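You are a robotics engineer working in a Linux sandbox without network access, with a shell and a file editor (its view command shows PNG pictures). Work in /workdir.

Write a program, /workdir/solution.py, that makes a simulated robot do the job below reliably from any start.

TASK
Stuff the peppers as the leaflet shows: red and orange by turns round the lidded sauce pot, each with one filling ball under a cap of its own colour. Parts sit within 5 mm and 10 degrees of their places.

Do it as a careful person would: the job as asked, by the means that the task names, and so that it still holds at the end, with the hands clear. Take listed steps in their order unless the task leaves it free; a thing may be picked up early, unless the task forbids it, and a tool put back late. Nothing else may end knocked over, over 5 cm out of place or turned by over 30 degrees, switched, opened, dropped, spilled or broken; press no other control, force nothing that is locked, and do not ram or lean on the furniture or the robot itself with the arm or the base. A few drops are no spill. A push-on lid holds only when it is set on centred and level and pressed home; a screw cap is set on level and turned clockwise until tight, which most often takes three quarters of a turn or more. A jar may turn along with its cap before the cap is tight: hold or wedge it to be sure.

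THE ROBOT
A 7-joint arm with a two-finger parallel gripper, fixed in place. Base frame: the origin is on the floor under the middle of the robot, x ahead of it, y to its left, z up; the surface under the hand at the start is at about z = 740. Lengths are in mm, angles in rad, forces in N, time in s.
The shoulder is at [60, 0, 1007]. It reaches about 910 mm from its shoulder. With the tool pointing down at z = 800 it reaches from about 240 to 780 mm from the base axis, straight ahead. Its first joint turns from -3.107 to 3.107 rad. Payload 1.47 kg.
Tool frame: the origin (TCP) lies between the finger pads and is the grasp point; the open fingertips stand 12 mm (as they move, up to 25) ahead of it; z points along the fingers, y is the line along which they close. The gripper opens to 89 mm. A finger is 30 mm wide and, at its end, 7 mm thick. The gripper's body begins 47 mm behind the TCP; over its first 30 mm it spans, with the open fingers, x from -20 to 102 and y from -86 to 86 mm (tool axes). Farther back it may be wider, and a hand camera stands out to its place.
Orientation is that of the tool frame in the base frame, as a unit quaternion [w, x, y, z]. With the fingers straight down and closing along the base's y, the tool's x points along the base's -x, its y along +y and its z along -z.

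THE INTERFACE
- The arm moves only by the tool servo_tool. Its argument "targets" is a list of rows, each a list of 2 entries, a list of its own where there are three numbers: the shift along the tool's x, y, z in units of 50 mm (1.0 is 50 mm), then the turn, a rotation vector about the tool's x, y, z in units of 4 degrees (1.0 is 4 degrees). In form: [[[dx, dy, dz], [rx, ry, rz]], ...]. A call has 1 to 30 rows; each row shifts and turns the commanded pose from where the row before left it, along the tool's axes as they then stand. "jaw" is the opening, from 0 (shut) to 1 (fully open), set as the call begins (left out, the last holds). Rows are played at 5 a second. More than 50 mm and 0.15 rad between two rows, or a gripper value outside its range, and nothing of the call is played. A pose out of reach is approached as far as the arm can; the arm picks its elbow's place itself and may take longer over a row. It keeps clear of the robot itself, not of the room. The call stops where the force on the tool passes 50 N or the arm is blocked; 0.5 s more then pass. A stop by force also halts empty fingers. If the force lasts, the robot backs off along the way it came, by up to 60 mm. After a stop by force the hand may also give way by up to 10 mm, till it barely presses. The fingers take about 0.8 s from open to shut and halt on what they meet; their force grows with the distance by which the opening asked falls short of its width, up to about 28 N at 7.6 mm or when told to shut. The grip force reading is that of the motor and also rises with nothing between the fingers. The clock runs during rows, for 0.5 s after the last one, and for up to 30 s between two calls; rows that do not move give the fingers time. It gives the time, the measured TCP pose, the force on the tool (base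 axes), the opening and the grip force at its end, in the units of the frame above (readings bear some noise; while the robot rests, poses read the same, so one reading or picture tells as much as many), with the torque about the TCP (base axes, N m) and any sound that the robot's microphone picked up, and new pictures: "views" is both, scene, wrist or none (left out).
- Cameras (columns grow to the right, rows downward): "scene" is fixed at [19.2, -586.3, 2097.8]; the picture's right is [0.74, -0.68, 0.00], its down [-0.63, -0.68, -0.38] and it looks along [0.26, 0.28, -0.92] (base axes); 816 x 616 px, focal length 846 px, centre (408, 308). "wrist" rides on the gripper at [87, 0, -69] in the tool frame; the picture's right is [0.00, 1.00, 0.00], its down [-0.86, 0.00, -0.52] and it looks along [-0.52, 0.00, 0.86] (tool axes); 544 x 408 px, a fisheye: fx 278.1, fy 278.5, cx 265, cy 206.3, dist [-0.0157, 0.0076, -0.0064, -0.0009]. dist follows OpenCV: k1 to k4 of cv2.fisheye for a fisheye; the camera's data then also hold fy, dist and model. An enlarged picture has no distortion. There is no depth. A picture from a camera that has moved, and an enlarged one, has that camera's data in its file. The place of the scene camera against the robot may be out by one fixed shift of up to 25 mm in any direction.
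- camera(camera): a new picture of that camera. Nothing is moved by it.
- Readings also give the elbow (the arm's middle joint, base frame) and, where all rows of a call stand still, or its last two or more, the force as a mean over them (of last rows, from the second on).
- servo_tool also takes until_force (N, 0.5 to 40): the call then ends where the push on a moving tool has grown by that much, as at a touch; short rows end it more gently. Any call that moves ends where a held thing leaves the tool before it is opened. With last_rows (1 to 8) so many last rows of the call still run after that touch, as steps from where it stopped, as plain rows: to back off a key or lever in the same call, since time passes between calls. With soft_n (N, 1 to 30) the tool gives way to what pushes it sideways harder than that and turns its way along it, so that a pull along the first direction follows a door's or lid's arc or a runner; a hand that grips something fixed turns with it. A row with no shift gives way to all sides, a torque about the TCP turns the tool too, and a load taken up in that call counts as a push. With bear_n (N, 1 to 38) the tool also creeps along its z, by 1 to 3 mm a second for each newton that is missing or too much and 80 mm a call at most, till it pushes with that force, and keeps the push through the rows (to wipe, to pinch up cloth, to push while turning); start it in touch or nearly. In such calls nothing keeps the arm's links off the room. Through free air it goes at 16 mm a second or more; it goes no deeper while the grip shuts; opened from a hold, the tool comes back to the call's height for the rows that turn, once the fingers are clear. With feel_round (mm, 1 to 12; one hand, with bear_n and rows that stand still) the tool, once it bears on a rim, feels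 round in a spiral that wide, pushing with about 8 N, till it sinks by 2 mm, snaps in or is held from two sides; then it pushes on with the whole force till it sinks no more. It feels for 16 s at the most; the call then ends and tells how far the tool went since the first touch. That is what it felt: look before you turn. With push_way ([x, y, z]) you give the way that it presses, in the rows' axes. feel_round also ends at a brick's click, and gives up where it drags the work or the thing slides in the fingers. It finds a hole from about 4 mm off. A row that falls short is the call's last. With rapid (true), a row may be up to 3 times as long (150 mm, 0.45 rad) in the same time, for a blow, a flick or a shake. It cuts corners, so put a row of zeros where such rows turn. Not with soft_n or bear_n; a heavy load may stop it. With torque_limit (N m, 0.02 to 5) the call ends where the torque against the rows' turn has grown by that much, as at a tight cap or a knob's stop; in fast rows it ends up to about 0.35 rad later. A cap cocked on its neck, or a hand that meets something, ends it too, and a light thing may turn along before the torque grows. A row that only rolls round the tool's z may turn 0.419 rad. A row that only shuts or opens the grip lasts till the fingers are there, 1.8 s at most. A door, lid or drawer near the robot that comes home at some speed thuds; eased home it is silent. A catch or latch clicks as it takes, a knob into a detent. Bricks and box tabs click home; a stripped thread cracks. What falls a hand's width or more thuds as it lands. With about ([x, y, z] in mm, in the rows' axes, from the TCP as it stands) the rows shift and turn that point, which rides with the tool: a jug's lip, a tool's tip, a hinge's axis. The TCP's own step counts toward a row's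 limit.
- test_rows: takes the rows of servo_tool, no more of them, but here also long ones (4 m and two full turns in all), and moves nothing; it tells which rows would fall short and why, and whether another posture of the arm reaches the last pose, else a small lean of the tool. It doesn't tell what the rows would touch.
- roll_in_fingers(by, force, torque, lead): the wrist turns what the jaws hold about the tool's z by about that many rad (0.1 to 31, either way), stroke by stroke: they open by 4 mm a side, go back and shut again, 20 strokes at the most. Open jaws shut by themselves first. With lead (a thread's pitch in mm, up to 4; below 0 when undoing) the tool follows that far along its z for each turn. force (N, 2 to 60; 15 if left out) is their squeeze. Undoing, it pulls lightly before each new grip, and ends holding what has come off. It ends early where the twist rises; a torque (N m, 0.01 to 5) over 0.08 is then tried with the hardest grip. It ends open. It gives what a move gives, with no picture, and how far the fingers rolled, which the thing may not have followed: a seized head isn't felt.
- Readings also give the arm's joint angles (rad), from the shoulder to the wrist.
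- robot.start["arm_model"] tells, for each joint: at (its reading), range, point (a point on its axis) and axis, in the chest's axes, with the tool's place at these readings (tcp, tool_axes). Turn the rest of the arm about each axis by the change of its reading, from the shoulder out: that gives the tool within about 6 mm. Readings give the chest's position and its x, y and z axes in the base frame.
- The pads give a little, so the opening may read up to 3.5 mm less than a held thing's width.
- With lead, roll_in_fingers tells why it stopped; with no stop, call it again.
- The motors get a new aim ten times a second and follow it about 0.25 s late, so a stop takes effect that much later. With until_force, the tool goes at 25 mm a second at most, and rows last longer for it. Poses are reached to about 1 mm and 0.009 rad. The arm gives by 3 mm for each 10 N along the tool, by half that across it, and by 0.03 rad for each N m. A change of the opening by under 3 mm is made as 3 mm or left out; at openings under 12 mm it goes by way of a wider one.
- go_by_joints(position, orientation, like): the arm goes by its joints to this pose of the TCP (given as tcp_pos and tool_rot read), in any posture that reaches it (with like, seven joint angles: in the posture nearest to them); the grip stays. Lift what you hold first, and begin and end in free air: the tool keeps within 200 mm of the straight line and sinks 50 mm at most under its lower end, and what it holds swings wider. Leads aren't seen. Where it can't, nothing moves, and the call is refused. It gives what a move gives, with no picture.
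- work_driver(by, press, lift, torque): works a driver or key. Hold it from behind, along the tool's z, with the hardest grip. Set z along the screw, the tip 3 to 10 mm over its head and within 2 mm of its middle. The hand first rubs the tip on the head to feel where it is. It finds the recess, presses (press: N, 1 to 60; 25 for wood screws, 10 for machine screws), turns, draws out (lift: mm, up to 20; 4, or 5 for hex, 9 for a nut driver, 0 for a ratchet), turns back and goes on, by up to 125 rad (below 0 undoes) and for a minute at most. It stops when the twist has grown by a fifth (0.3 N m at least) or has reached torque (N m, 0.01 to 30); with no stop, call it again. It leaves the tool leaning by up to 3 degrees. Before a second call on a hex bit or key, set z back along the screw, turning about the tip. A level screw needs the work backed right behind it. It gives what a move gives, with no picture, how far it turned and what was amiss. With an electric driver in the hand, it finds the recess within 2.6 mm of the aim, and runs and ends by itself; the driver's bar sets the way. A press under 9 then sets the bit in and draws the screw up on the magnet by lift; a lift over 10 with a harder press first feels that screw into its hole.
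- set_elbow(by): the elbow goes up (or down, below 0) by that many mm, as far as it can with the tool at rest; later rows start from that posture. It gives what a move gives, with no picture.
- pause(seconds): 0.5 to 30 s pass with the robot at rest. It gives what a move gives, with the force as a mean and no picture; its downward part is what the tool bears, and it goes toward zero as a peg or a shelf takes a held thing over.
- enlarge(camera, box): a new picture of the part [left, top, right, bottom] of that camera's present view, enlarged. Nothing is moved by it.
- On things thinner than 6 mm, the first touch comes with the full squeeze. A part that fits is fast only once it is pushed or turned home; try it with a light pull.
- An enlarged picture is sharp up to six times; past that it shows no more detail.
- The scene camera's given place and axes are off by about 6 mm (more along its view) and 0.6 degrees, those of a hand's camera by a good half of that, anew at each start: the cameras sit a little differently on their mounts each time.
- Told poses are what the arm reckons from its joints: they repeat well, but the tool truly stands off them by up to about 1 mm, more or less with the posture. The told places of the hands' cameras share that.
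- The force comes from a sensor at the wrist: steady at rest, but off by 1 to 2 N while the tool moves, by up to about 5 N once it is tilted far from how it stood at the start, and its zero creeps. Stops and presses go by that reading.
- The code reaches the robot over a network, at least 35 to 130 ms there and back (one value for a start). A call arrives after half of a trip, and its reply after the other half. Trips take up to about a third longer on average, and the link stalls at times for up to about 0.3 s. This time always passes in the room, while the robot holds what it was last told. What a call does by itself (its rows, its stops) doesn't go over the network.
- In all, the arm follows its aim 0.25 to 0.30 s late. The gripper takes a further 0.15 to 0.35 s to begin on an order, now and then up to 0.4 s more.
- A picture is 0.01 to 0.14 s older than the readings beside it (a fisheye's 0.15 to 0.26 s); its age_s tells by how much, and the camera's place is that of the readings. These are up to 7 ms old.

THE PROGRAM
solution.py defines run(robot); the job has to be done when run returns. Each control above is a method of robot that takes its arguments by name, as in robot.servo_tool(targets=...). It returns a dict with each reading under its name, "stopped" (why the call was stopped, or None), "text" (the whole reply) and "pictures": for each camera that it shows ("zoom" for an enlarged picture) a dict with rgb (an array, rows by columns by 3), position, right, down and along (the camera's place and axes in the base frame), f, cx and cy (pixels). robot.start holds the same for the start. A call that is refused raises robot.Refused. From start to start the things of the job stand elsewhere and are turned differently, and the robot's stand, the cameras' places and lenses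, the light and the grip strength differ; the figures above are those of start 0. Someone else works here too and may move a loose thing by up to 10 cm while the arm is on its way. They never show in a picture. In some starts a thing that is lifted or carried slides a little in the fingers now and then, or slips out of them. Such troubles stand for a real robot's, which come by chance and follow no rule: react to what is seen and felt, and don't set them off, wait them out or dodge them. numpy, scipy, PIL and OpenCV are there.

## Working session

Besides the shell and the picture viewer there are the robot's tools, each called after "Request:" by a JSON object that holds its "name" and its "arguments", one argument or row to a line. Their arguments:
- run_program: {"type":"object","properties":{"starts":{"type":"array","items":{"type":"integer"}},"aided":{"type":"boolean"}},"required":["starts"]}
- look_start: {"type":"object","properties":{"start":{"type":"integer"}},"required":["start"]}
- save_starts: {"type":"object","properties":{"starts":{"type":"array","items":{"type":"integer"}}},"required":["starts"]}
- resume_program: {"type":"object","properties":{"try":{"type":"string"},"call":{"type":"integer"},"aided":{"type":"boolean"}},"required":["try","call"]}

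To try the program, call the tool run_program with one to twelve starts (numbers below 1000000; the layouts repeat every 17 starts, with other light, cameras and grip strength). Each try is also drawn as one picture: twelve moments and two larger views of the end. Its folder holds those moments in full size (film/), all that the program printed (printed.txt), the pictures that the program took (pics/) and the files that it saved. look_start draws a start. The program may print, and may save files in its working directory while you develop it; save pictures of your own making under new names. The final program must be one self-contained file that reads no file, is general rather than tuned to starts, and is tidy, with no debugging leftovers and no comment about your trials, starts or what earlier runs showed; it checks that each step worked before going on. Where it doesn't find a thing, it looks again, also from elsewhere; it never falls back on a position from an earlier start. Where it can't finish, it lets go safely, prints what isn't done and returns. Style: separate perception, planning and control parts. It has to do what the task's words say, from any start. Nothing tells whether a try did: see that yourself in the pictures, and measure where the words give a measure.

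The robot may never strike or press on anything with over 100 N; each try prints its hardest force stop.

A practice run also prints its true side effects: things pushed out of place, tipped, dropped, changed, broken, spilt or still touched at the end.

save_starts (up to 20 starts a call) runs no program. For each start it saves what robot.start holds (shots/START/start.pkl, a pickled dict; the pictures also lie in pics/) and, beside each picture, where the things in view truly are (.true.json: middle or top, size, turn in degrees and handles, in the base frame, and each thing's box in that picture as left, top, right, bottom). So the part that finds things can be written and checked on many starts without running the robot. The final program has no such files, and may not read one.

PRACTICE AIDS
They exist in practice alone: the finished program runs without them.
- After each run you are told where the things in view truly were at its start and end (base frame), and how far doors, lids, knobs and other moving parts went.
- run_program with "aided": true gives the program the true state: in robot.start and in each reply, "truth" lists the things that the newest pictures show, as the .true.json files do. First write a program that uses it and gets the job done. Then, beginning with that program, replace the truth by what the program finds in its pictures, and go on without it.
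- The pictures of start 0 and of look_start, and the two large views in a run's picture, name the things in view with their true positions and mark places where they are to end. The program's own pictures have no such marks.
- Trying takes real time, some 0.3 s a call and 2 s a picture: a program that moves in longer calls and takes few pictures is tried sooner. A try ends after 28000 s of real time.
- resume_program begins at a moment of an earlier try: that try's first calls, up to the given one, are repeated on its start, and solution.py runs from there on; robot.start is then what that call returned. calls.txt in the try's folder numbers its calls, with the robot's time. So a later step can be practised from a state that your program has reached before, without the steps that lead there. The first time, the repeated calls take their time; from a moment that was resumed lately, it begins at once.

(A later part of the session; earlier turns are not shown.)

```bash
cd /workdir && wc -l src/*.py && cat src/a_head.py src/b_shapes.py
```

```text
  106 src/a_head.py
  198 src/b_shapes.py
  184 src/c_view.py
  322 src/d_fit.py
  199 src/e_plan.py
  134 src/f_ctrl.py
  251 src/g_job.py
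 1394 total
"""Stuff six peppers in a roaster, in the order of the leaflet.

The sauce pot goes into the middle hole and gets its lid; red and orange peppers go round it by
turns; each gets a filling ball and then a cap of its own colour.

Parts of this file: geometry, the parts' shapes, perception, planning, control, the job.
Lengths are in mm, angles in rad, forces in N. A part's frame has its origin in the middle of its
foot and z along its axis.
"""
import copy
import math
from dataclasses import dataclass, replace
from functools import cached_property

import cv2
import numpy as np
from scipy.optimize import least_squares
from scipy.spatial.transform import Rotation

# ======================================================================================
# Geometry
# ======================================================================================

UP = np.array([0.0, 0.0, 1.0])
QUARTER = math.pi / 2


def wrap(angle, period=2 * math.pi):
    return (angle + period / 2) % period - period / 2


def unit(vector):
    return vector / (np.linalg.norm(vector, axis=-1, keepdims=True) + 1e-12)


def turn(rotation_vector):
    return Rotation.from_rotvec(rotation_vector).as_matrix()


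def turn_vector(matrix):
    return Rotation.from_matrix(matrix).as_rotvec()


def compass(angle):
    """Level unit vectors at these angles."""
    angle = np.asarray(angle, float)
    return np.stack([np.cos(angle), np.sin(angle), np.zeros_like(angle)], -1)


def bearing(vector):
    return math.atan2(vector[1], vector[0])


def apart(a, b):
    """Distance of two points as seen from above."""
    return math.hypot(a[0] - b[0], a[1] - b[1])


class Pose:
    """A rigid frame: origin p, axes in the columns of R."""

    def __init__(self, p=(0, 0, 0), R=None):
        self.p = np.array(p, float)
        self.R = np.eye(3) if R is None else np.array(R, float)

    @classmethod
    def upright(cls, p, yaw=0.0):
        return cls(p, turn(UP * yaw))

    def __matmul__(self, other):
        return Pose(self.R @ other.p + self.p, self.R @ other.R)

    def inverse(self):
        return Pose(-self.R.T @ self.p, self.R.T)

    def place(self, points):
        """Points of this frame, in the outer frame."""
        return np.asarray(points, float) @ self.R.T + self.p

    def local(self, points):
        """Points of the outer frame, in this frame."""
        return (np.asarray(points, float) - self.p) @ self.R

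    def shifted(self, by):
        return Pose(self.p + by, self.R)

    def at_height(self, z):
        return Pose([self.p[0], self.p[1], z], self.R)

    def turned(self, rotation_vector, about):
        R = turn(rotation_vector)
        return Pose(R @ (self.p - about) + about, R @ self.R)

    @property
    def axis(self):
        return self.R[:, 2]

    @property
    def yaw(self):
        return math.atan2(self.R[1, 0] - self.R[0, 1], self.R[0, 0] + self.R[1, 1])

    @property
    def tilt(self):
        return math.acos(np.clip(self.R[2, 2], -1, 1))


# ======================================================================================
# The parts' shapes
# ======================================================================================

TABLE_Z = 740.0
TRAY_FLOOR = 4.0         # heights over the table
ROASTER_FLOOR = 5.0
PLATE_TOP = 37.0
PLATE_THICKNESS = 1.2
ROASTER_RADIUS = 128.0
HOLE_RING = 81.3
HOLE_RADIUS = 31.0
POT_HOLE_RADIUS = 29.2
PEPPER_BOTTOM = 11.0     # a ball rests so far over a pepper's foot
SLOTS = 6
CONTOUR_POINTS = 72

FINGER_HALF_WIDTH = 15.0
PAD_THICKNESS = 7.0
KNUCKLE_THICKNESS = 15.0
KNUCKLE_SETBACK = 12.0   # the finger is thicker from so far behind its tip
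FULL_OPENING = 89.0


def fingertip(opening):
    """How far the fingertips stand ahead of the TCP: they swing on 55 mm links."""
    return math.sqrt(55.0 ** 2 - (35.5 - (FULL_OPENING - opening) / 2) ** 2) - 30.0


def lobes(angle):
    """A pepper's radius relative to its greatest: four lobes, creased along x and y."""
    return 1 - 0.11 * (1 - np.abs(np.sin(2 * angle))) ** 2


def circle(radius, z, lobed=False, count=CONTOUR_POINTS):
    angle = (np.arange(count) + 0.5) * 2 * math.pi / count
    scale = lobes(angle) if lobed else np.ones(count)
    return compass(angle) * (radius * scale)[:, None] + UP * z


def crosses(cylinder, eye, points):
    """Which lines of sight pass through an upright cylinder (radius, from z, to z)."""
    radius, low, high = cylinder
    sight = points - eye + 1e-9
    nearest = -(sight[..., :2] @ eye[:2]) / (sight[..., :2] ** 2).sum(-1)
    a, b = (np.clip((z - eye[2]) / sight[..., 2], 0, 1) for z in (low, high))
    share = np.clip(nearest, np.minimum(a, b), np.maximum(a, b))
    return (a != b) & (np.linalg.norm(eye[:2] + sight[..., :2] * share[..., None], axis=-1) < radius + 1)


class Edge:
    """A circular edge of a part. The picture's `channel` is higher inside it than outside.

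    An edge that lies `under` a mouth (radius, z) is seen only through that mouth.
    """

    def __init__(self, radius, z, channel, lobed=False, under=None, count=CONTOUR_POINTS):
        self.points = circle(radius, z, lobed, count)
        self.z, self.channel, self.under = z, channel, under

    def trace(self, eye):
        sight = eye - self.points
        shown = sight[:, 2] > 0.15 * np.linalg.norm(sight, axis=1)
        if self.under:
            radius, z = self.under
            crossing = self.points + sight * ((z - self.z) / np.maximum(sight[:, 2:], 1e-6))
            shown &= np.hypot(crossing[:, 0], crossing[:, 1]) < radius - 4.0
        return self.points, shown


class Outline:
    """The silhouette of a turned body with this (radius, z) profile, from `above` upward.

    A `stalk` on the body is a cylinder that may hide some of it.
    """

    def __init__(self, profile, channel, lobed=False, above=-1.0, stalk=(0, 0, 0)):
        profile = np.array(profile, float)
        run = np.r_[0, np.cumsum(np.linalg.norm(np.diff(profile, axis=0), axis=1))]
        marks = np.union1d(np.arange(0, run[-1], 1.5), run)
        rings = zip(np.interp(marks, run, profile[:, 0]), np.interp(marks, run, profile[:, 1]))
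        self.mesh = np.vstack([circle(r, z, lobed, 2 * CONTOUR_POINTS) for r, z in rings])
        self.middle = UP * (profile[0, 1] + profile[-1, 1]) / 2
        self.channel, self.above, self.stalk = channel, above, stalk

    def trace(self, eye):
        along = unit(self.middle - eye)
        right = unit(np.cross(along, UP if abs(along[2]) < 0.9 else [1.0, 0, 0]))
        x, y, depth = ((self.mesh - eye) @ np.array([right, np.cross(along, right), along]).T).T
        sector = ((np.arctan2(y, x) / (2 * math.pi) % 1) * CONTOUR_POINTS).astype(int)
        order = np.lexsort((np.hypot(x, y) / depth, sector))
        outermost = order[np.r_[np.diff(sector[order]) > 0, True]]
        points = self.mesh[outermost]
        return points, (points[:, 2] > self.above) & ~crosses(self.stalk, eye, points)


class Hole:
    """A hole in the roaster's plate: its upper edge on the near side, the lower one beyond."""

    channel = "hole"

    def __init__(self, middle, radius):
        self.middle = middle
        self.points = circle(radius, PLATE_TOP, count=48) + middle

    def trace(self, eye):
        far = ((self.points - eye)[:, :2] * (self.points - self.middle)[:, :2]).sum(1) > 0
        return self.points - np.outer(far, UP) * PLATE_THICKNESS, np.ones(len(far), bool)


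class Squashed:
    """Another contour, on a part that is deformed by a matrix."""

    def __init__(self, contour, matrix):
        self.contour, self.matrix, self.channel = contour, matrix, contour.channel

    def trace(self, eye):
        points, shown = self.contour.trace(np.linalg.solve(self.matrix, eye))
        return points @ self.matrix.T, shown


@dataclass(eq=False)
class Shape:
    name: str
    radius: float
    height: float
    contours: list
    solids: tuple = ()           # cylinders (radius, from z, to z) that enclose it
    grip_width: float = 0.0      # where the fingers take it
    tips_at: float = 0.0         # height of the fingertips over its foot, when they do
    plug: float = 0.0            # how deep its foot sinks into the mouth that it covers
    lobed: bool = False
    roughness: float = 0.7       # how far its true contours may lie off the model's

    def squashed(self, along, share):
        matrix = np.eye(3) - share * np.outer(along, along)
        return replace(self, contours=[Squashed(c, matrix) for c in self.contours])


PEPPER_PROFILE = [(16, 0), (19.8, 2.5), (22.5, 8), (25.6, 18), (27.7, 28), (28.9, 38), (29.4, 48),
                  (29.5, 58), (29.4, 66)]
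CAP_PROFILE = [(29.4, 7), (29.2, 12), (27.8, 15.5), (25.2, 18.5), (20, 22), (14, 23.5)]
BALL_PROFILE = [(20.4 * math.sin(a), 21 - 20.4 * math.cos(a)) for a in np.linspace(0, math.pi, 19)]

POT = Shape("sauce pot", 28.0, 56.0,
            [Edge(23.8, 56, "shade"), Edge(24, 40, "warm", under=(24, 56))],
            solids=((28, 0, 56),), grip_width=56.0, tips_at=37.0, roughness=1.0)
LID = Shape("lid", 29.0, 34.0,
            [Outline([(29, 7), (29, 10)], "any", stalk=(9, 14, 34)),
             Outline([(7.5, 16), (7.5, 20), (9, 24), (9, 32), (7, 34)], "any", above=23)],
            solids=((24, 0, 7), (29, 7, 14), (9, 14, 34)), grip_width=18.0, tips_at=16.5, plug=7.0)
PEPPER = Shape("pepper", 29.5, 66.0,
               [Outline(PEPPER_PROFILE, "warm", lobed=True), Edge(24.4, 66, "shade", lobed=True)],
               solids=((25.5, 0, 18), (29.5, 18, 66)), grip_width=57.0, tips_at=40.0, lobed=True)
BALL = Shape("filling ball", 21.0, 42.0, [Outline(BALL_PROFILE, "brown")],
             solids=((15, 0, 42), (21, 7, 35)), grip_width=42.0, tips_at=13.0, roughness=1.2)
CAP = Shape("cap", 29.5, 46.0,
            [Outline(CAP_PROFILE, "warm", lobed=True, stalk=(7, 24, 46)), Edge(5.7, 46, "any", count=24)],
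            solids=((23, 0, 24), (29.5, 7, 18), (7, 24, 46)), grip_width=12.0, tips_at=26.0, plug=7.0, lobed=True)


@dataclass(eq=False)
class Thing:
    shape: Shape
    colour: str
    pose: Pose

    @property
    def kind(self):
        return self.shape, self.colour

    @property
    def middle(self):
        return self.pose.place(UP * self.shape.height / 2)

    def distance(self, points):
        x, y, z = self.pose.local(points).T
        return np.min([np.maximum.reduce([np.hypot(x, y) - radius, low - z, z - high])
                       for radius, low, high in self.shape.solids], 0)

    def hides(self, eye, points):
        eye, points = self.pose.local(eye), self.pose.local(points)
        return np.any([crosses(solid, eye, points) for solid in self.shape.solids], 0)


def hole_middle(slot):
    """In the roaster's frame; slot None is the pot's hole."""
    return np.zeros(3) if slot is None else HOLE_RING * compass(slot * 2 * math.pi / SLOTS)


def roaster_shape(empty):
    holes = [Hole(hole_middle(s), POT_HOLE_RADIUS if s is None else HOLE_RADIUS) for s in empty]
    return Shape("roaster", ROASTER_RADIUS, PLATE_TOP, holes)


EMPTY_ROASTER = roaster_shape([None, *range(SLOTS)])
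```

```bash
cd /workdir && cat src/c_view.py src/e_plan.py src/f_ctrl.py
```

```text
# ======================================================================================
# Perception: pictures
# ======================================================================================

LENS_RADIUS = 278.0      # pixels of the fisheye that show anything
TABLE_GREY = 140.0       # pictures are scaled so that the table top has about this value


def ramp(values, low, high):
    return np.clip((values - low) / (high - low), 0, 1)


def sample(image, pixels):
    pixels = np.asarray(pixels, np.float32)
    return cv2.remap(image, pixels[..., 0], pixels[..., 1], cv2.INTER_CUBIC,
                     borderMode=cv2.BORDER_REPLICATE)


def blobs(mask, size):
    """A soft mask with its specks filled and its thin lines removed."""
    kernel = cv2.getStructuringElement(cv2.MORPH_ELLIPSE, (size, size))
    for operation in (cv2.MORPH_CLOSE, cv2.MORPH_OPEN):
        mask = cv2.morphologyEx(mask.astype(np.float32), operation, kernel)
    return cv2.GaussianBlur(mask, (0, 0), 0.8)


def colour_gains(rgb):
    """Gains that turn the pale surfaces in a picture into a standard grey."""
    pixels = rgb.reshape(-1, 3).astype(float)
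    top = pixels.max(1)
    pale = pixels[(top - pixels.min(1) < 0.25 * top) & (top >= np.median(top)) & (top < 250)]
    return TABLE_GREY / np.median(pale if len(pale) > 100 else pixels + 1, axis=0)


def hand_boxes(opening):
    """The hand's parts that can hide things from its camera, as corner pairs in the tool frame."""
    inner, tip, half = opening / 2 + 0.5, fingertip(opening) + 0.5, FINGER_HALF_WIDTH + 1
    finger = [((-half, inner, -60), (half, inner + PAD_THICKNESS + 1, tip)),
              ((-13, inner, -60), (13, inner + KNUCKLE_THICKNESS + 1, tip - KNUCKLE_SETBACK + 2)),
              ((-21, inner, -60), (21, inner + 22, tip - 42)),
              ((-21, inner, -90), (21, inner + 55, tip - 52))]
    mirrored = [((a[0], -b[1], a[2]), (b[0], -a[1], b[2])) for a, b in finger]
    return np.array(finger + mirrored + [((-40, -62, -150), (38, 62, -46))], float)


class Colours:
    """What the pixels of an RGB image look like."""

    def __init__(self, rgb):
        self.r, self.g, self.b = (np.maximum(rgb[..., i], 0) for i in range(3))

    @cached_property
    def light(self):
        return np.log(self.r + self.g + self.b + 30)

    @cached_property
    def warmth(self):
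        return (self.r - self.b) / (self.r + self.b + 20)

    @cached_property
    def redness(self):
        return (self.r - self.g) / (self.r + self.g + 20)

    @cached_property
    def vivid(self):
        return ramp(self.warmth, 0.3, 0.45) * ramp(self.redness, 0.12, 0.22)

    @cached_property
    def green(self):
        return ramp(-self.redness, 0.02, 0.08) * ramp((self.g - self.b) / (self.g + self.b + 20), 0.05, 0.12)

    @cached_property
    def brown(self):
        return ramp(self.warmth, 0.03, 0.14) * ramp(self.redness, 0.27, 0.19) * ramp(self.redness, -0.02, 0.02)


class View:
    """One picture, with its camera's model and the hand as it stood."""

    def __init__(self, picture, tool, opening, gains, mount=np.zeros(6)):
        self.tool, self.boxes = tool, hand_boxes(opening)
        u, _, vt = np.linalg.svd(np.array([picture[k] for k in ("right", "down", "along")], float).T)
        self.told = Pose(picture["position"], u @ vt)
        self.focal = np.array([picture["f"], picture.get("fy", picture["f"])], float)
        self.centre = np.array([picture["cx"], picture["cy"]], float)
        self.fisheye = picture["dist"] if picture.get("model") == "fisheye" else None
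        self.rgb = cv2.GaussianBlur((picture["rgb"] * gains).astype(np.float32), (0, 0), 0.7)
        self.colours = Colours(self.rgb)
        self.channels, self.screens = {}, []
        self.remount(mount)

    def behind(self, things):
        """The same view, knowing that these things hide what is behind them."""
        view = copy.copy(self)
        view.screens = self.screens + list(things)
        return view

    def remount(self, mount):
        """Correct the told camera by a shift and a turn in its own axes."""
        self.camera = self.told @ Pose(mount[:3], turn(mount[3:]))

    def project(self, points):
        x = self.camera.local(points)
        if self.fisheye is None:
            return x[..., :2] / np.maximum(x[..., 2:], 1.0) * self.focal + self.centre
        off = np.hypot(x[..., 0], x[..., 1]) + 1e-9
        angle = np.minimum(np.arctan2(off, x[..., 2]), 1.3)
        bent = angle * np.polyval([*self.fisheye[::-1], 1.0], angle ** 2)
        return x[..., :2] * (bent / off)[..., None] * self.focal + self.centre

    def in_frame(self, pixels):
        rows, columns = self.rgb.shape[:2]
        inside = ((pixels > 3) & (pixels < [columns - 4, rows - 4])).all(-1)
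        if self.fisheye is not None:
            inside &= np.linalg.norm(pixels - self.centre, axis=-1) < LENS_RADIUS
        return inside

    def shows(self, points):
        """Which of these points are in the picture and not hidden."""
        eye = self.tool.local(self.camera.p)
        sight = self.tool.local(points) - eye + 1e-9
        seen = self.in_frame(self.project(points))
        for low, high in self.boxes:
            a, b = (low - eye) / sight, (high - eye) / sight
            enter, leave = np.minimum(a, b).max(-1), np.maximum(a, b).min(-1)
            seen &= ~((enter < leave) & (enter < 1) & (leave > 0))
        for thing in self.screens:
            seen &= ~thing.hides(self.camera.p, points)
        return seen

    def channel(self, name):
        """An image in which one kind of contour is a step of about 1 or more per pixel."""
        if name not in self.channels:
            c = self.colours
            makers = {
                "hole": lambda: -12 * np.log(c.r + 8),
                "shade": lambda: -np.sqrt(c.r) * 4,
                "warm": lambda: (c.r - np.maximum(c.b, 0.8 * c.g)) / 3,
                "brown": lambda: 12 * blobs(ramp(c.warmth, 0.0, 0.18) * ramp(c.warmth, 0.42, 0.34), 7),
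                "any": lambda: cv2.GaussianBlur(c.light, (0, 0), 0.6) * 70,
            }
            self.channels[name] = np.ascontiguousarray(makers[name](), np.float32)
        return self.channels[name]


class TopView(Colours):
    """A picture laid onto a level plane, as a square map."""

    DIRECTIONS = compass(np.arange(20) * math.pi / 10)[:, :2]

    def __init__(self, view, middle, span, z):
        self.cell = max(1.5, span / 200)
        steps = np.arange(-span, span + self.cell / 2, self.cell)
        self.points = np.stack(np.broadcast_arrays(
            middle[0] + steps[None, :], middle[1] + steps[:, None], z), -1)
        super().__init__(sample(view.rgb, view.project(self.points)))
        self.seen = view.shows(self.points).astype(np.float32)

    def shift(self, values, by):
        """At each cell, the value that lies so many mm from it."""
        matrix = np.array([[1, 0, -by[0] / self.cell], [0, 1, -by[1] / self.cell]], np.float32)
        return cv2.warpAffine(values.astype(np.float32), matrix, values.shape[::-1])

    def ring(self, values, radius):
        return np.array([self.shift(values, radius * d) for d in self.DIRECTIONS])

    def smooth(self, values, sigma):
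        return cv2.GaussianBlur(values.astype(np.float32), (0, 0), sigma / self.cell)

    def all_round(self, evidence, radius):
        """The mean of a ring's evidence over the part of the ring that is in sight."""
        seen = self.ring(self.seen, radius)
        return (evidence * seen).sum(0) / np.maximum(seen.sum(0), 0.8 * len(seen))

    def peaks(self, score, least, spacing, most=10):
        score = score.copy()
        found = []
        while len(found) < most and score.max() > least:
            point = self.points[np.unravel_index(score.argmax(), score.shape)]
            found.append(point)
            score[np.linalg.norm(self.points - point, axis=-1) < spacing] = 0
        return found


# ======================================================================================
# Planning
# ======================================================================================

SHOULDER = np.array([60.0, 0.0, 1007.0])
WRIST_BEHIND_TCP = 247.0     # the last elbow-side joint lies so far behind the TCP ...
WRIST_OFFSET = 76.0          # ... and so far off the tool's axis
USABLE_REACH = 632.0         # from the shoulder to that joint
CAMERA_AHEAD = 86.0          # the hand camera's offset along the tool's x
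CLEAR_HEIGHT = 135.0         # over the table: nothing in the roaster stands this high
APPROACH_GAP = 14.0          # the jaws open so much wider than the part
RELEASE_GAP = 11.0
MOST_SWIVEL = math.radians(110)


@dataclass(frozen=True)
class Step:
    shape: Shape
    colour: str = ""
    slot: int = None

    def __str__(self):
        where = "the middle" if self.slot is None else f"place {self.slot + 1}"
        return f"{self.colour} {self.shape.name} in {where}".strip()


def slot_colour(slot):
    """As in the leaflet's view from above, counted anticlockwise from the reader's right."""
    return "orange" if slot % 2 else "red"


def leaflet_steps():
    slots = range(SLOTS)
    return ([Step(POT), Step(LID)]
            + [Step(PEPPER, slot_colour(s), s) for s in slots]
            + [Step(BALL, "", s) for s in slots]
            + [Step(CAP, slot_colour(s), s) for s in slots])


def base_of(step):
    """The step that puts in what this step's part goes on or into; None for the roaster itself."""
    if step.shape is LID:
        return Step(POT)
    return Step(PEPPER, slot_colour(step.slot), step.slot) if step.shape in (BALL, CAP) else None


class Table:
    """What is known: the roaster, the parts that are in it, and those that still stand about."""

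    def __init__(self, roaster):
        self.roaster = roaster
        self.loose = []
        self.placed = {}

    def move_roaster(self, pose):
        for thing in self.placed.values():
            thing.pose = pose @ self.roaster.inverse() @ thing.pose
        self.roaster = pose

    def take(self, thing):
        self.loose = [t for t in self.loose if t is not thing]
        self.placed = {step: t for step, t in self.placed.items() if t is not thing}

    def empty_holes(self):
        filled = {step.slot for step in self.placed}
        return roaster_shape([slot for slot in (None, *range(SLOTS)) if slot not in filled])

    def others(self, *but):
        return [t for t in self.loose + list(self.placed.values()) if t not in but]

    def around(self, point, *but):
        return [t for t in self.others(*but) if apart(t.middle, point) < 150]

    def seat(self, step):
        """Where a step's part is to be let go."""
        if base_of(step) is None:
            return self.roaster @ Pose(hole_middle(step.slot) + UP * ROASTER_FLOOR)
        base = self.placed[base_of(step)]
        sunk = BALL.tips_at if step.shape is BALL else step.shape.plug
        return base.pose @ Pose(UP * (base.shape.height - sunk))


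def entry_depth(shape):
    """How far a part goes down between first being able to touch its seat and resting on it."""
    return BALL.tips_at if shape is BALL else shape.plug or PLATE_TOP - ROASTER_FLOOR


def nearest_turn(pose, yaw, period):
    """The pose, turned about its axis by whole periods to come closest to a yaw."""
    return pose @ Pose.upright((0, 0, 0), yaw + wrap(pose.yaw - yaw, period) - pose.yaw)


def readers_right(roaster, things):
    """The direction in which the things are laid out along the table, to the robot's right."""
    right = compass(outward(roaster.p) - QUARTER)
    if len(things) < 6:
        return bearing(right)
    spread = np.array([t.pose.p[:2] for t in things])
    along = np.linalg.svd(spread - spread.mean(0))[2][0]
    return bearing(along if along @ right[:2] > 0 else -along)


def outward(point):
    return bearing(point - SHOULDER)


def hand_pose(tcp, heading, lean=0.0):
    """Fingers down, the camera's side toward `heading`, the fingertips swung that way by `lean`."""
    return Pose(tcp, turn(UP * heading) @ np.diag([1.0, -1, -1]) @ turn([0, lean, 0]))


def heading_of(tool):
    return bearing(tool.R[:, 1]) + QUARTER


def swivel(tool):
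    """How far the wrist is rolled from its middle, where the camera's side points outward."""
    return wrap(heading_of(tool) - outward(tool.p))


def in_reach(tool):
    arm = tool.p - WRIST_BEHIND_TCP * tool.axis - SHOULDER
    axial = arm @ tool.axis
    return math.hypot(axial, np.linalg.norm(arm - axial * tool.axis) - WRIST_OFFSET) < USABLE_REACH


def lookout(point, distance, heading=None, slant=0.0):
    """A hand pose whose camera sees a point from so far, `slant` off the vertical."""
    heading = outward(point) if heading is None else heading
    eye = point + distance * (UP * math.cos(slant) + compass(heading) * math.sin(slant))
    for lean in np.radians(np.arange(20, 46, 5)) - slant:
        hand = hand_pose((0, 0, 0), heading, lean)
        hand = hand.shifted(eye - hand.place([CAMERA_AHEAD, 0, -70]))
        if in_reach(hand):
            return hand
    while not in_reach(hand) and apart(hand.p, SHOULDER) > 300:
        hand = hand.shifted(-20 * compass(outward(hand.p)))
    return hand


def hand_outline(opening):
    """Points on the outside of the hand, in the tool frame."""
    half, tip = opening / 2, fingertip(opening)
    bars = [(FINGER_HALF_WIDTH, half, tip), (FINGER_HALF_WIDTH, half + PAD_THICKNESS, tip),
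            (11, half + KNUCKLE_THICKNESS, tip - KNUCKLE_SETBACK), (19, half + 22, tip - 42),
            (20, half + 42, tip - 55), (20, 86, -47)]
    points = [(x * k, y * side, z) for x, y, z in bars for k in (-1, -0.5, 0, 0.5, 1) for side in (-1, 1)]
    return np.array(points + [(x, y, -47) for x in (50, 102) for y in (-40, 0, 40)])


def clearance(tool, opening, obstacles):
    points = tool.place(hand_outline(opening))
    return min((thing.distance(points).min() for thing in obstacles), default=50.0)


def grasp_pose(thing, heading, lean):
    """The hand round a part's axis, its lowest fingertip corner at the part's grip height."""
    shape = thing.shape
    hand = hand_pose((0, 0, 0), heading, lean)
    hand = hand.turned(np.cross(UP, thing.pose.axis), hand.p) if thing.pose.tilt > 0.05 else hand
    tips = thing.pose.place(UP * (shape.tips_at + 0.8 * FINGER_HALF_WIDTH * math.sin(lean)))
    return hand.shifted(tips - hand.axis * fingertip(shape.grip_width))


def place_options(shape, seat, grip):
    """The poses of the hand that put a part, held in this grip, on its seat."""
    period = QUARTER if shape.lobed else math.radians(15)
    return [seat @ Pose.upright((0, 0, 0), a) @ grip.inverse() for a in np.arange(0, 2 * math.pi, period)]


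def pose_cost(tool, opening, obstacles, lift):
    if abs(swivel(tool)) > MOST_SWIVEL or not (in_reach(tool) and in_reach(tool.shifted(UP * lift))):
        return math.inf
    return abs(swivel(tool)) + 0.03 * max(0.0, 12 - clearance(tool, opening, obstacles)) ** 2


def best_placing(shape, seat, grip, obstacles):
    """The cheapest hand pose for setting the part down, and its cost."""
    options = place_options(shape, seat, grip)
    costs = [pose_cost(o, shape.grip_width + RELEASE_GAP, obstacles, 130) for o in options]
    return options[int(np.argmin(costs))], min(costs)


def best_grasp(thing, seat, near_part, near_seat):
    """The grasp with room for the fingers both where the part stands and at its seat."""
    shape = thing.shape
    for lean in np.radians(np.arange(0, 41, 4)):
        best = (math.inf, None)
        for offset in np.radians(np.arange(-90, 91, 7.5)):
            grasp = grasp_pose(thing, outward(thing.pose.p) + offset, lean)
            cost = pose_cost(grasp, shape.grip_width + APPROACH_GAP, near_part, 130)
            if cost < best[0]:
                cost += best_placing(shape, seat, grasp.inverse() @ thing.pose, near_seat)[1]
                best = min(best, (cost, grasp), key=lambda pair: pair[0])
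        if best[1] is not None:
            return best[1]
    return None


# ======================================================================================
# Control
# ======================================================================================

ROW_SHIFT = 50.0                 # the units of a servo row
ROW_TURN = math.radians(4)
MOST_ROWS = 30
STILL = [[0.0, 0.0, 0.0], [0.0, 0.0, 0.0]]
TRAVEL_PACE = 40.0               # mm a row
CARRY_PACE = 28.0
TURN_PACE = 0.13                 # rad a row
TOUCH_FORCE = 4.0
SQUEEZE = 9.0                    # the jaws are told to shut so far under a part's width


class Setback(Exception):
    """A step didn't go as planned; it may be tried again."""


class Lost(Setback):
    """The held part has left the fingers."""


def row_between(here, there):
    step = here.inverse() @ there
    return [(step.p / ROW_SHIFT).tolist(), (turn_vector(step.R) / ROW_TURN).tolist()]


class Arm:
    """Moves the hand through poses in the base frame, and checks that it got there."""

    def __init__(self, robot):
        self.robot = robot
        self.note(robot.start)

    def note(self, reply):
        w, x, y, z = reply["tool_rot"]
        self.reply = reply
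        self.pose = Pose(reply["tcp_pos"], Rotation.from_quat([x, y, z, w]).as_matrix())
        self.opening = reply["opening"]
        self.roll = reply["joint angles"][6]

    def rows_through(self, waypoints, pace):
        """Eased straight legs; the wrist always rolls the way that keeps it off its stops."""
        rows, start = [], self.pose
        rolled = wrap(swivel(start) + self.roll) - self.roll
        for goal in waypoints:
            spin = swivel(goal) - rolled + wrap(outward(goal.p) - outward(start.p))
            tip = turn_vector((turn(UP * spin) @ start.R).T @ goal.R)
            length = max(np.linalg.norm(goal.p - start.p) / pace,
                         (abs(spin) + np.linalg.norm(tip)) / TURN_PACE)
            speeds = np.ones(max(1, math.ceil(length)))
            if length > 1.5:
                speeds = np.r_[0.35, 0.7, np.ones(max(0, math.ceil(length - 2.1))), 0.7, 0.35]
            here = start
            for share in np.cumsum(speeds) / speeds.sum():
                there = Pose(start.p + share * (goal.p - start.p),
                             turn(UP * spin * share) @ start.R @ turn(tip * share))
                rows.append(row_between(here, there))
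                here = there
            start, rolled = goal, swivel(goal)
        return rows

    def play(self, rows, opening=None, look=False, **options):
        """Play rows; tell why they were stopped, if they were."""
        if opening is not None:
            options["jaw"] = float(np.clip(opening / FULL_OPENING, 0, 1))
        for first in range(0, len(rows), MOST_ROWS):
            if look and first + MOST_ROWS >= len(rows):
                options["views"] = "wrist"
            self.note(self.robot.servo_tool(targets=rows[first:first + MOST_ROWS], **options))
            stopped = self.reply["stopped"]
            if stopped and "left the tool" in stopped:
                raise Lost("it slipped out of the fingers")
            if stopped:
                return stopped
        return None

    def off(self, goal):
        return np.linalg.norm(self.pose.p - goal.p), np.linalg.norm(turn_vector(self.pose.R.T @ goal.R))

    def move(self, *waypoints, pace=TRAVEL_PACE, within=4.0, opening=None, look=False):
        """Go through free air, and correct until the last pose is met within so many mm."""
        goal = waypoints[-1]
        for _ in range(3):
            stopped = self.play(self.rows_through(waypoints, pace) + [STILL], opening, look)
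            shift, twist = self.off(goal)
            if stopped or shift > 25 or twist > 0.15:
                raise Setback(f"the arm didn't get where it was sent ({stopped or 'it fell short'})")
            if shift < within and twist < 0.02:
                return
            waypoints = [goal]
        if shift > max(within, 3.0):
            raise Setback("the arm doesn't settle where it was sent")

    def travel(self, goal, clear, **options):
        """Up to a clear height, across, and down to a pose."""
        waypoints = [goal.at_height(clear), goal] if goal.p[2] < clear - 2 else [goal]
        if self.pose.p[2] < clear - 2 and apart(self.pose.p, goal.p) > 5:
            waypoints.insert(0, self.pose.at_height(clear))
        self.move(*waypoints, **options)

    def feel(self, goal, beyond=0.0, look=False):
        """Go slowly to a pose and, more slowly, so far below it; tell whether anything was touched."""
        slow = goal.shifted(UP * 3)
        count = max(1, math.ceil(np.linalg.norm(slow.p - self.pose.p) / 4))
        turning = turn_vector(self.pose.R.T @ goal.R)
        path = [Pose(self.pose.p + (slow.p - self.pose.p) * k / count,
                     self.pose.R @ turn(turning * min(1, 2 * k / count))) for k in range(1, count + 1)]
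        path += [goal.shifted(UP * z) for z in np.arange(1.5, -beyond - 0.1, -1.5)]
        rows = [row_between(a, b) for a, b in zip([self.pose] + path, path)]
        return bool(self.play(rows, look=look, until_force=TOUCH_FORCE))

    def set_jaws(self, opening, look=False):
        self.play([STILL] * 4, opening, look)

    def unwind(self, goal):
        """Go to a pose in the arm's plain posture: elbow up, wrist in the middle of its range."""
        x, y, z, w = Rotation.from_matrix(goal.R).as_quat()
        like = [outward(goal.p), 0.0, 0.0, 1.8, 0.0, 1.2, -swivel(goal)]
        try:
            self.note(self.robot.go_by_joints(position=goal.p.tolist(), orientation=[w, x, y, z], like=like))
        except self.robot.Refused:
            pass
        if max(np.array(self.off(goal)) / [4.0, 0.02]) > 1:
            self.move(goal)

    def picture(self):
        """The hand camera's picture at the present pose."""
        if "wrist" not in (self.reply.get("pictures") or {}):
            self.reply = dict(self.reply, pictures=self.robot.camera(camera="wrist")["pictures"])
        return self.reply["pictures"]["wrist"]
```

```bash
cd /workdir && cat src/d_fit.py
```

```text
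# ======================================================================================
# Perception: fitting a shape's contours to a picture
# ======================================================================================

# How far a fit may be expected to stray from its guess: shifts along x, y, z, then turns.
STANDING = np.array([50, 50, 0.05, 0.001, 0.001, 1.0])
SHIFTED = np.array([50, 50, 0.05, 0.001, 0.001, 0.001])
# For a held part, in the axes of a hand that points straight down:
CENTRED = np.array([0.05, 2, 0.05, 0.001, 0.001, 0.001])
SUNK = np.array([0.05, 2, 20, 0.001, 0.001, 0.001])
SLID = np.array([20, 2, 20, 0.001, 0.001, 0.001])
SWUNG = np.array([20, 2, 20, 0.001, 0.4, 0.001])


@dataclass
class Fit:
    pose: Pose
    support: float       # share of the visible contour that lies on an edge in the picture
    shown: int           # number of contour points in sight
    merit: float = 0.0   # like support, but the higher the more exactly they lie on it


@dataclass
class Contour:
    """Contour points of a shape, and how they lie in a picture."""
    channel: str
    points: np.ndarray   # in the shape's frame
    pixels: np.ndarray
    normals: np.ndarray  # outward


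def contours(view, shape, pose):
    traced = []
    for feature in shape.contours:
        points, shown = feature.trace(pose.local(view.camera.p))
        pixels = view.project(pose.place(points))
        tangent = np.roll(pixels, -1, 0) - np.roll(pixels, 1, 0)
        normals = unit(tangent[:, ::-1] * [1, -1])
        normals *= np.sign((normals * (pixels - pixels.mean(0))).sum())
        shown = shown & view.shows(pose.place(points))
        if shown.any():
            traced.append(Contour(feature.channel, points[shown], pixels[shown], normals[shown]))
    return traced


def nearby_edges(view, contour, reach):
    """For each contour point, the offset along its normal to the best edge, and if there is one."""
    steps = np.arange(-math.ceil(reach) - 1.5, math.ceil(reach) + 1.6, 0.5)
    profile = sample(view.channel(contour.channel),
                     contour.pixels[:, None] + contour.normals[:, None] * steps[:, None])
    fall = profile[:, :-2] - profile[:, 2:]
    if contour.channel == "any":
        fall = np.abs(fall)
    before, here, after = fall[:, :-2], fall[:, 1:-1], fall[:, 2:]
    offsets = steps[2:-2]
    merit = np.sqrt(np.maximum(here, 0)) * np.exp(-0.5 * (offsets / reach) ** 2)
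    merit *= (here >= before) & (here >= after) & (here > 1.0)
    pick = np.arange(len(merit)), merit.argmax(1)
    a, b, c = before[pick], here[pick], after[pick]
    fine = np.clip(0.25 * (a - c) / np.minimum(a - 2 * b + c, -1e-6), -0.5, 0.5)
    return offsets[pick[1]] + fine, merit[pick] > 0


def edge_matches(view, shape, pose, reach):
    """Contour points, the edge pixels found for them, their normals, and how many were in sight."""
    points, pixels, normals, shown = [np.zeros((0, 3))], [np.zeros((0, 2))], [np.zeros((0, 2))], 0
    for contour in contours(view, shape, pose):
        offsets, found = nearby_edges(view, contour, reach)
        points.append(contour.points[found])
        pixels.append((contour.pixels + contour.normals * offsets[:, None])[found])
        normals.append(contour.normals[found])
        shown += len(found)
    return np.vstack(points), np.vstack(pixels), np.vstack(normals), shown


def pixels_per_mm(view, point):
    return view.focal[0] / np.linalg.norm(point - view.camera.p)


def fit_shape(view, shape, guess, spread, axes=np.eye(3), reaches=(5, 3, 2, 1.2, 1.0)):
    """Move a guessed pose until the shape's contours lie on the picture's edges."""
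    middle = guess.place(UP * shape.height / 2)
    scale = pixels_per_mm(view, middle)

    def posed(change):
        return guess.turned(axes @ change[3:], middle).shifted(axes @ change[:3])

    def misfit(change):
        return ((view.project(posed(change).place(points)) - pixels) * normals).sum(1)

    change, probes = np.zeros(6), np.diag([0.1] * 3 + [0.002] * 3)
    for reach in reaches:
        reach = max(reach * scale, 2.0)
        points, pixels, normals, shown = edge_matches(view, shape, posed(change), reach)
        if len(points) < 12:
            return Fit(guess, 0.0, shown)
        error = misfit(change)
        slope = np.array([(misfit(change + d) - error) / d.sum() for d in probes]).T
        step = np.zeros(6)
        for _ in range(6):
            weight = 0.25 / (1 + ((error + slope @ step) / (0.3 * reach)) ** 2)
            step = -np.linalg.solve(slope.T * weight @ slope + np.diag(spread ** -2.0),
                                    slope.T @ (weight * error) + change / spread ** 2)
        change = change + step
    off = np.abs(misfit(change)) / max(1.0, shape.roughness * scale)
    return Fit(posed(change), (off < 1).sum() / shown, shown, np.exp(-off ** 2).sum() / shown)


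def fit_any_yaw(view, shape, guess, spread):
    """As fit_shape, for a part whose lobes may point any way."""
    fit = fit_shape(view, shape, guess, spread)
    if not shape.lobed:
        return fit
    pose = fit.pose
    turned = [pose @ Pose.upright((0, 0, 0), a) for a in np.arange(0, QUARTER, QUARTER / 4)]
    fits = [fit_shape(view, shape, p, spread, reaches=(2.5, 2, 1.5, 1.0)) for p in turned]
    return max(fits, key=lambda f: f.merit)


def best_of(view, shape, guess, candidates, keep):
    """Of many poses near a guess, those whose contours lie on the strongest edges."""
    R = np.array([c.R for c in candidates])
    p = np.array([c.p for c in candidates])
    score = np.zeros(len(candidates))
    gap = max(1.5, 1.5 * pixels_per_mm(view, guess.p))
    for contour in contours(view, shape, guess):
        pixels = view.project(np.einsum("cij,nj->cni", R, contour.points) + p[:, None])
        image = view.channel(contour.channel)
        fall = sample(image, pixels - gap * contour.normals) - sample(image, pixels + gap * contour.normals)
        score += ramp(np.abs(fall) if contour.channel == "any" else fall, 0, 8).sum(1)
    return [candidates[i] for i in np.argsort(-score)[:keep]]


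def fit_held(view, shape, guess):
    """Where a held part is now. The freer an explanation is, the better it has to fit."""
    closing = view.tool.R[:, 1]
    axes = np.column_stack([np.cross(closing, -UP), closing, -UP])
    pinch = view.tool.place(UP * 12)
    sunk = [guess.shifted(-UP * z) for z in np.arange(-12, 19, 1.5)]
    slid = [pose.shifted(axes[:, 0] * x) for pose in sunk for x in np.arange(-12, 13, 2.0)]
    swung = [pose.turned(closing * a, pinch) for pose in slid[::2] for a in np.radians(np.arange(-32, 33, 8))]
    trials = [([guess], CENTRED, 0.0), (sunk, SUNK, 0.08), (slid, SLID, 0.22), (swung, SWUNG, 0.32)]
    fits = [(fit_shape(view, shape, start, spread, axes, reaches=(2.5, 1.5, 1.0)), doubt)
            for starts, spread, doubt in trials for start in best_of(view, shape, guess, starts, keep=3)]
    return max(fits, key=lambda pair: pair[0].merit - pair[1])[0]


class Grip:
    """A part in the fingers, and its pose in the tool frame."""

    def __init__(self, view, part):
        self.part = part
        closing = part.pose.R.T @ view.tool.R[:, 1]
        shapes = [part.shape.squashed(closing, share) for share in np.arange(0, 0.125, 0.015)]
        fits = [fit_shape(view, shape, part.pose, SHIFTED, reaches=(4, 2, 1.2, 1.0)) for shape in shapes]
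        fit, self.shape = max(zip(fits, shapes), key=lambda pair: pair[0].merit)
        self.seen = fit.support >= 0.3
        self.pose = view.tool.inverse() @ fit.pose

    def check(self, view):
        """Follow the part if it has slid."""
        fit = fit_held(view, self.shape, view.tool @ self.pose)
        self.seen = fit.support >= 0.35
        if self.seen:
            self.pose = view.tool.inverse() @ fit.pose


# ======================================================================================
# Perception: finding the roaster and the parts
# ======================================================================================

def pot_score(top):
    rim = top.ring(top.light, 26) - top.ring(top.light, 21)
    pale = top.ring(ramp(top.redness, 0.12, 0.06), 26)
    sauce = top.smooth(ramp(top.redness, 0.08, 0.2), 9)
    return top.all_round(ramp(rim, 0.1, 0.4) * pale, 26) * ramp(sauce, 0.25, 0.5)


def lid_score(top):
    light = top.smooth(top.light, 0.8)
    step = np.abs(top.ring(light, 27) - top.ring(light, 31))
    bumps = np.abs(top.ring(light, 26) - top.ring(light, 22))
    pale = top.smooth(ramp(np.abs(top.warmth), 0.2, 0.12) * ramp(top.light, 4.9, 5.3), 9)
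    return top.all_round(ramp(step - bumps, 0.0, 0.08), 29) * ramp(pale, 0.7, 0.9)


def pepper_score(top):
    red = np.log(top.r + 10)
    rim = top.ring(red, 26) - top.ring(red, 20)
    stemless = ramp(top.smooth(top.green, 8), 0.2, 0.08)
    return top.all_round(ramp(rim, 0.05, 0.3) * top.ring(top.vivid, 26), 26) * stemless


def ball_score(top):
    grain = top.smooth(np.abs(top.light - top.smooth(top.light, 3)), 6)
    brown = top.smooth(top.brown, 2)
    fills = np.minimum(top.ring(brown, 7), top.ring(brown, 15))
    return top.all_round(ramp(fills - top.ring(brown, 27), 0.1, 0.6), 15) * ramp(grain, 0.015, 0.035)


def cap_score(top):
    body = top.all_round(top.ring(top.vivid, 20), 20)
    return ramp(body, 0, 0.85) * ramp(top.smooth(top.green, 6), 0.1, 0.75)


# shape: score map, height of the plane it is made on, least score, least support of the fit
DETECTORS = {POT: (pot_score, 56, 0.5, 0.6), LID: (lid_score, 9, 0.65, 0.55),
             PEPPER: (pepper_score, 66, 0.45, 0.5), BALL: (ball_score, 21, 0.65, 0.55),
             CAP: (cap_score, 22, 0.45, 0.45)}


def found(fit, shape):
    return fit.support >= DETECTORS[shape][3] and fit.shown >= 24


def colour_of(view, shape, pose):
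    if not shape.lobed:
        return ""
    band = pose.place(circle(26, 66) if shape is PEPPER else circle(21, 20))
    c = Colours(sample(view.rgb, view.project(band)[None])[0])
    yellowness = (c.g - c.b) / np.maximum(c.r - c.b, 1)
    counts = (c.vivid > 0.5) & view.shows(band)
    return "orange" if counts.any() and np.median(yellowness[counts]) > 0.2 else "red"


def holds_ball(view, pepper):
    """Whether the top of a filling ball shows in a pepper's mouth."""
    top = pepper.place(np.vstack([circle(r, PEPPER_BOTTOM + 40, count=24) for r in (3, 6, 9)]))
    return Colours(sample(view.rgb, view.project(top)[None])).brown.mean() > 0.65


def find_upright(view, shape, middle, span, floor):
    """The parts of one shape that stand on a level floor within `span` of a point."""
    scorer, height, least_score, _ = DETECTORS[shape]
    top = TopView(view, middle, span + 35, floor + height)
    things = []
    for peak in top.peaks(scorer(top), least_score, 1.4 * shape.radius):
        fit = fit_any_yaw(view, shape, Pose(peak - UP * height), STANDING)
        if found(fit, shape) and fit.shown >= 40:
            things.append(Thing(shape, colour_of(view, shape, fit.pose), fit.pose))
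    return things


def agreed_on(sightings):
    """Of (view, thing) pairs, the things that a second view puts in the same place."""
    things = []
    for view, thing in sorted(sightings, key=lambda pair: apart(pair[0].camera.p, pair[1].pose.p)):
        confirmed = any(other.kind == thing.kind and apart(other.pose.p, thing.pose.p) < 9
                        and apart(second.camera.p, view.camera.p) > 40 for second, other in sightings)
        if confirmed and all(apart(t.pose.p, thing.pose.p) > 30 for t in things):
            things.append(thing)
    return things


def follow_parts(view, part, loose, placed, span, floor):
    """Bring a part and its loose neighbours up to date from a view; tell whether the part is in it."""
    centre = part.pose.p
    near = [t for t in loose if apart(t.pose.p, centre) < span]
    seen = [s for shape in {t.shape for t in near} for s in find_upright(view, shape, centre, span, floor)
            if all(apart(s.pose.p, t.pose.p) > 25 for t in placed)]
    strays = []
    for sighting in seen:
        same = [t for t in loose if t.kind == sighting.kind and apart(t.pose.p, sighting.pose.p) < 15]
        if same:
            same[0].pose = sighting.pose
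            near = [t for t in near if t is not same[0]]
        else:
            strays.append(sighting)
    for thing in sorted(near, key=lambda t: t is not part):
        moved = [s for s in strays if s.kind == thing.kind and apart(s.pose.p, thing.pose.p) < span]
        if moved:
            thing.pose = moved[0].pose
            strays.remove(moved[0])
            near.remove(thing)
    return part not in near


def fit_on_floor(view, part, floors):
    """Refit a part that was seen from above, on the floor that keeps it nearest to that place."""
    fits = [fit_shape(view, part.shape, part.pose.at_height(z), STANDING) for z in floors]
    return min(fits, key=lambda fit: apart(fit.pose.p, part.pose.p) + 0.3 * abs(fit.pose.p[2] - floors[0]))


def find_roaster(view, middle, span, table):
    """The roaster's rough pose, from six dark or filled holes in a pale plate; None if not seen."""
    top = TopView(view, middle, span + ROASTER_RADIUS, table + PLATE_TOP)
    pale = top.smooth(np.log(np.minimum(top.r, top.b) + 10), 2)
    hole = top.all_round(ramp(top.ring(pale, 38) - top.ring(pale, 23), 0.1, 0.5), 30)
    best = (0.5, None)
    for yaw in np.arange(0, 2 * math.pi / SLOTS, math.radians(3)):
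        frame = Pose.upright((0, 0, 0), yaw)
        score = np.mean([top.shift(hole, frame.place(hole_middle(s))) for s in range(SLOTS)], 0)
        if score.max() > best[0]:
            peak = top.points[np.unravel_index(score.argmax(), score.shape)]
            best = (score.max(), frame.shifted(peak - UP * PLATE_TOP))
    return best[1]


def calibrate(views, roaster):
    """The hand camera's true seat, the roaster's pose and the fit's support, from views of it."""
    # the seat's shift and turn, the roaster's shift and turn, the edges' blur in pixels
    prior = np.array([6, 6, 6, 0.02, 0.02, 0.02, 100, 100, 1.0, 1.0])

    def posed(x):
        return Pose.upright((roaster.p[0] + x[6], roaster.p[1] + x[7], TABLE_Z), roaster.yaw + x[8])

    def misfits(x):
        errors = []
        for view, (points, pixels, normals, _) in zip(views, matches):
            view.remount(x[:6])
            errors.append(((view.project(posed(x).place(points)) - pixels) * normals).sum(1) - x[9])
        return errors

    x = np.zeros(len(prior))
    for reach in (14, 8, 4, 2.5, 2):
        for view in views:
            view.remount(x[:6])
        matches = [edge_matches(view, EMPTY_ROASTER, posed(x), reach) for view in views]
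        x = least_squares(lambda y: np.concatenate(misfits(y) + [y / prior]), x, x_scale=prior,
                          loss="cauchy", f_scale=0.2 * reach).x
    support = min((np.abs(e) < 1).sum() / max(m[3], 100) for e, m in zip(misfits(x), matches))
    return x[:6], posed(x), support
```

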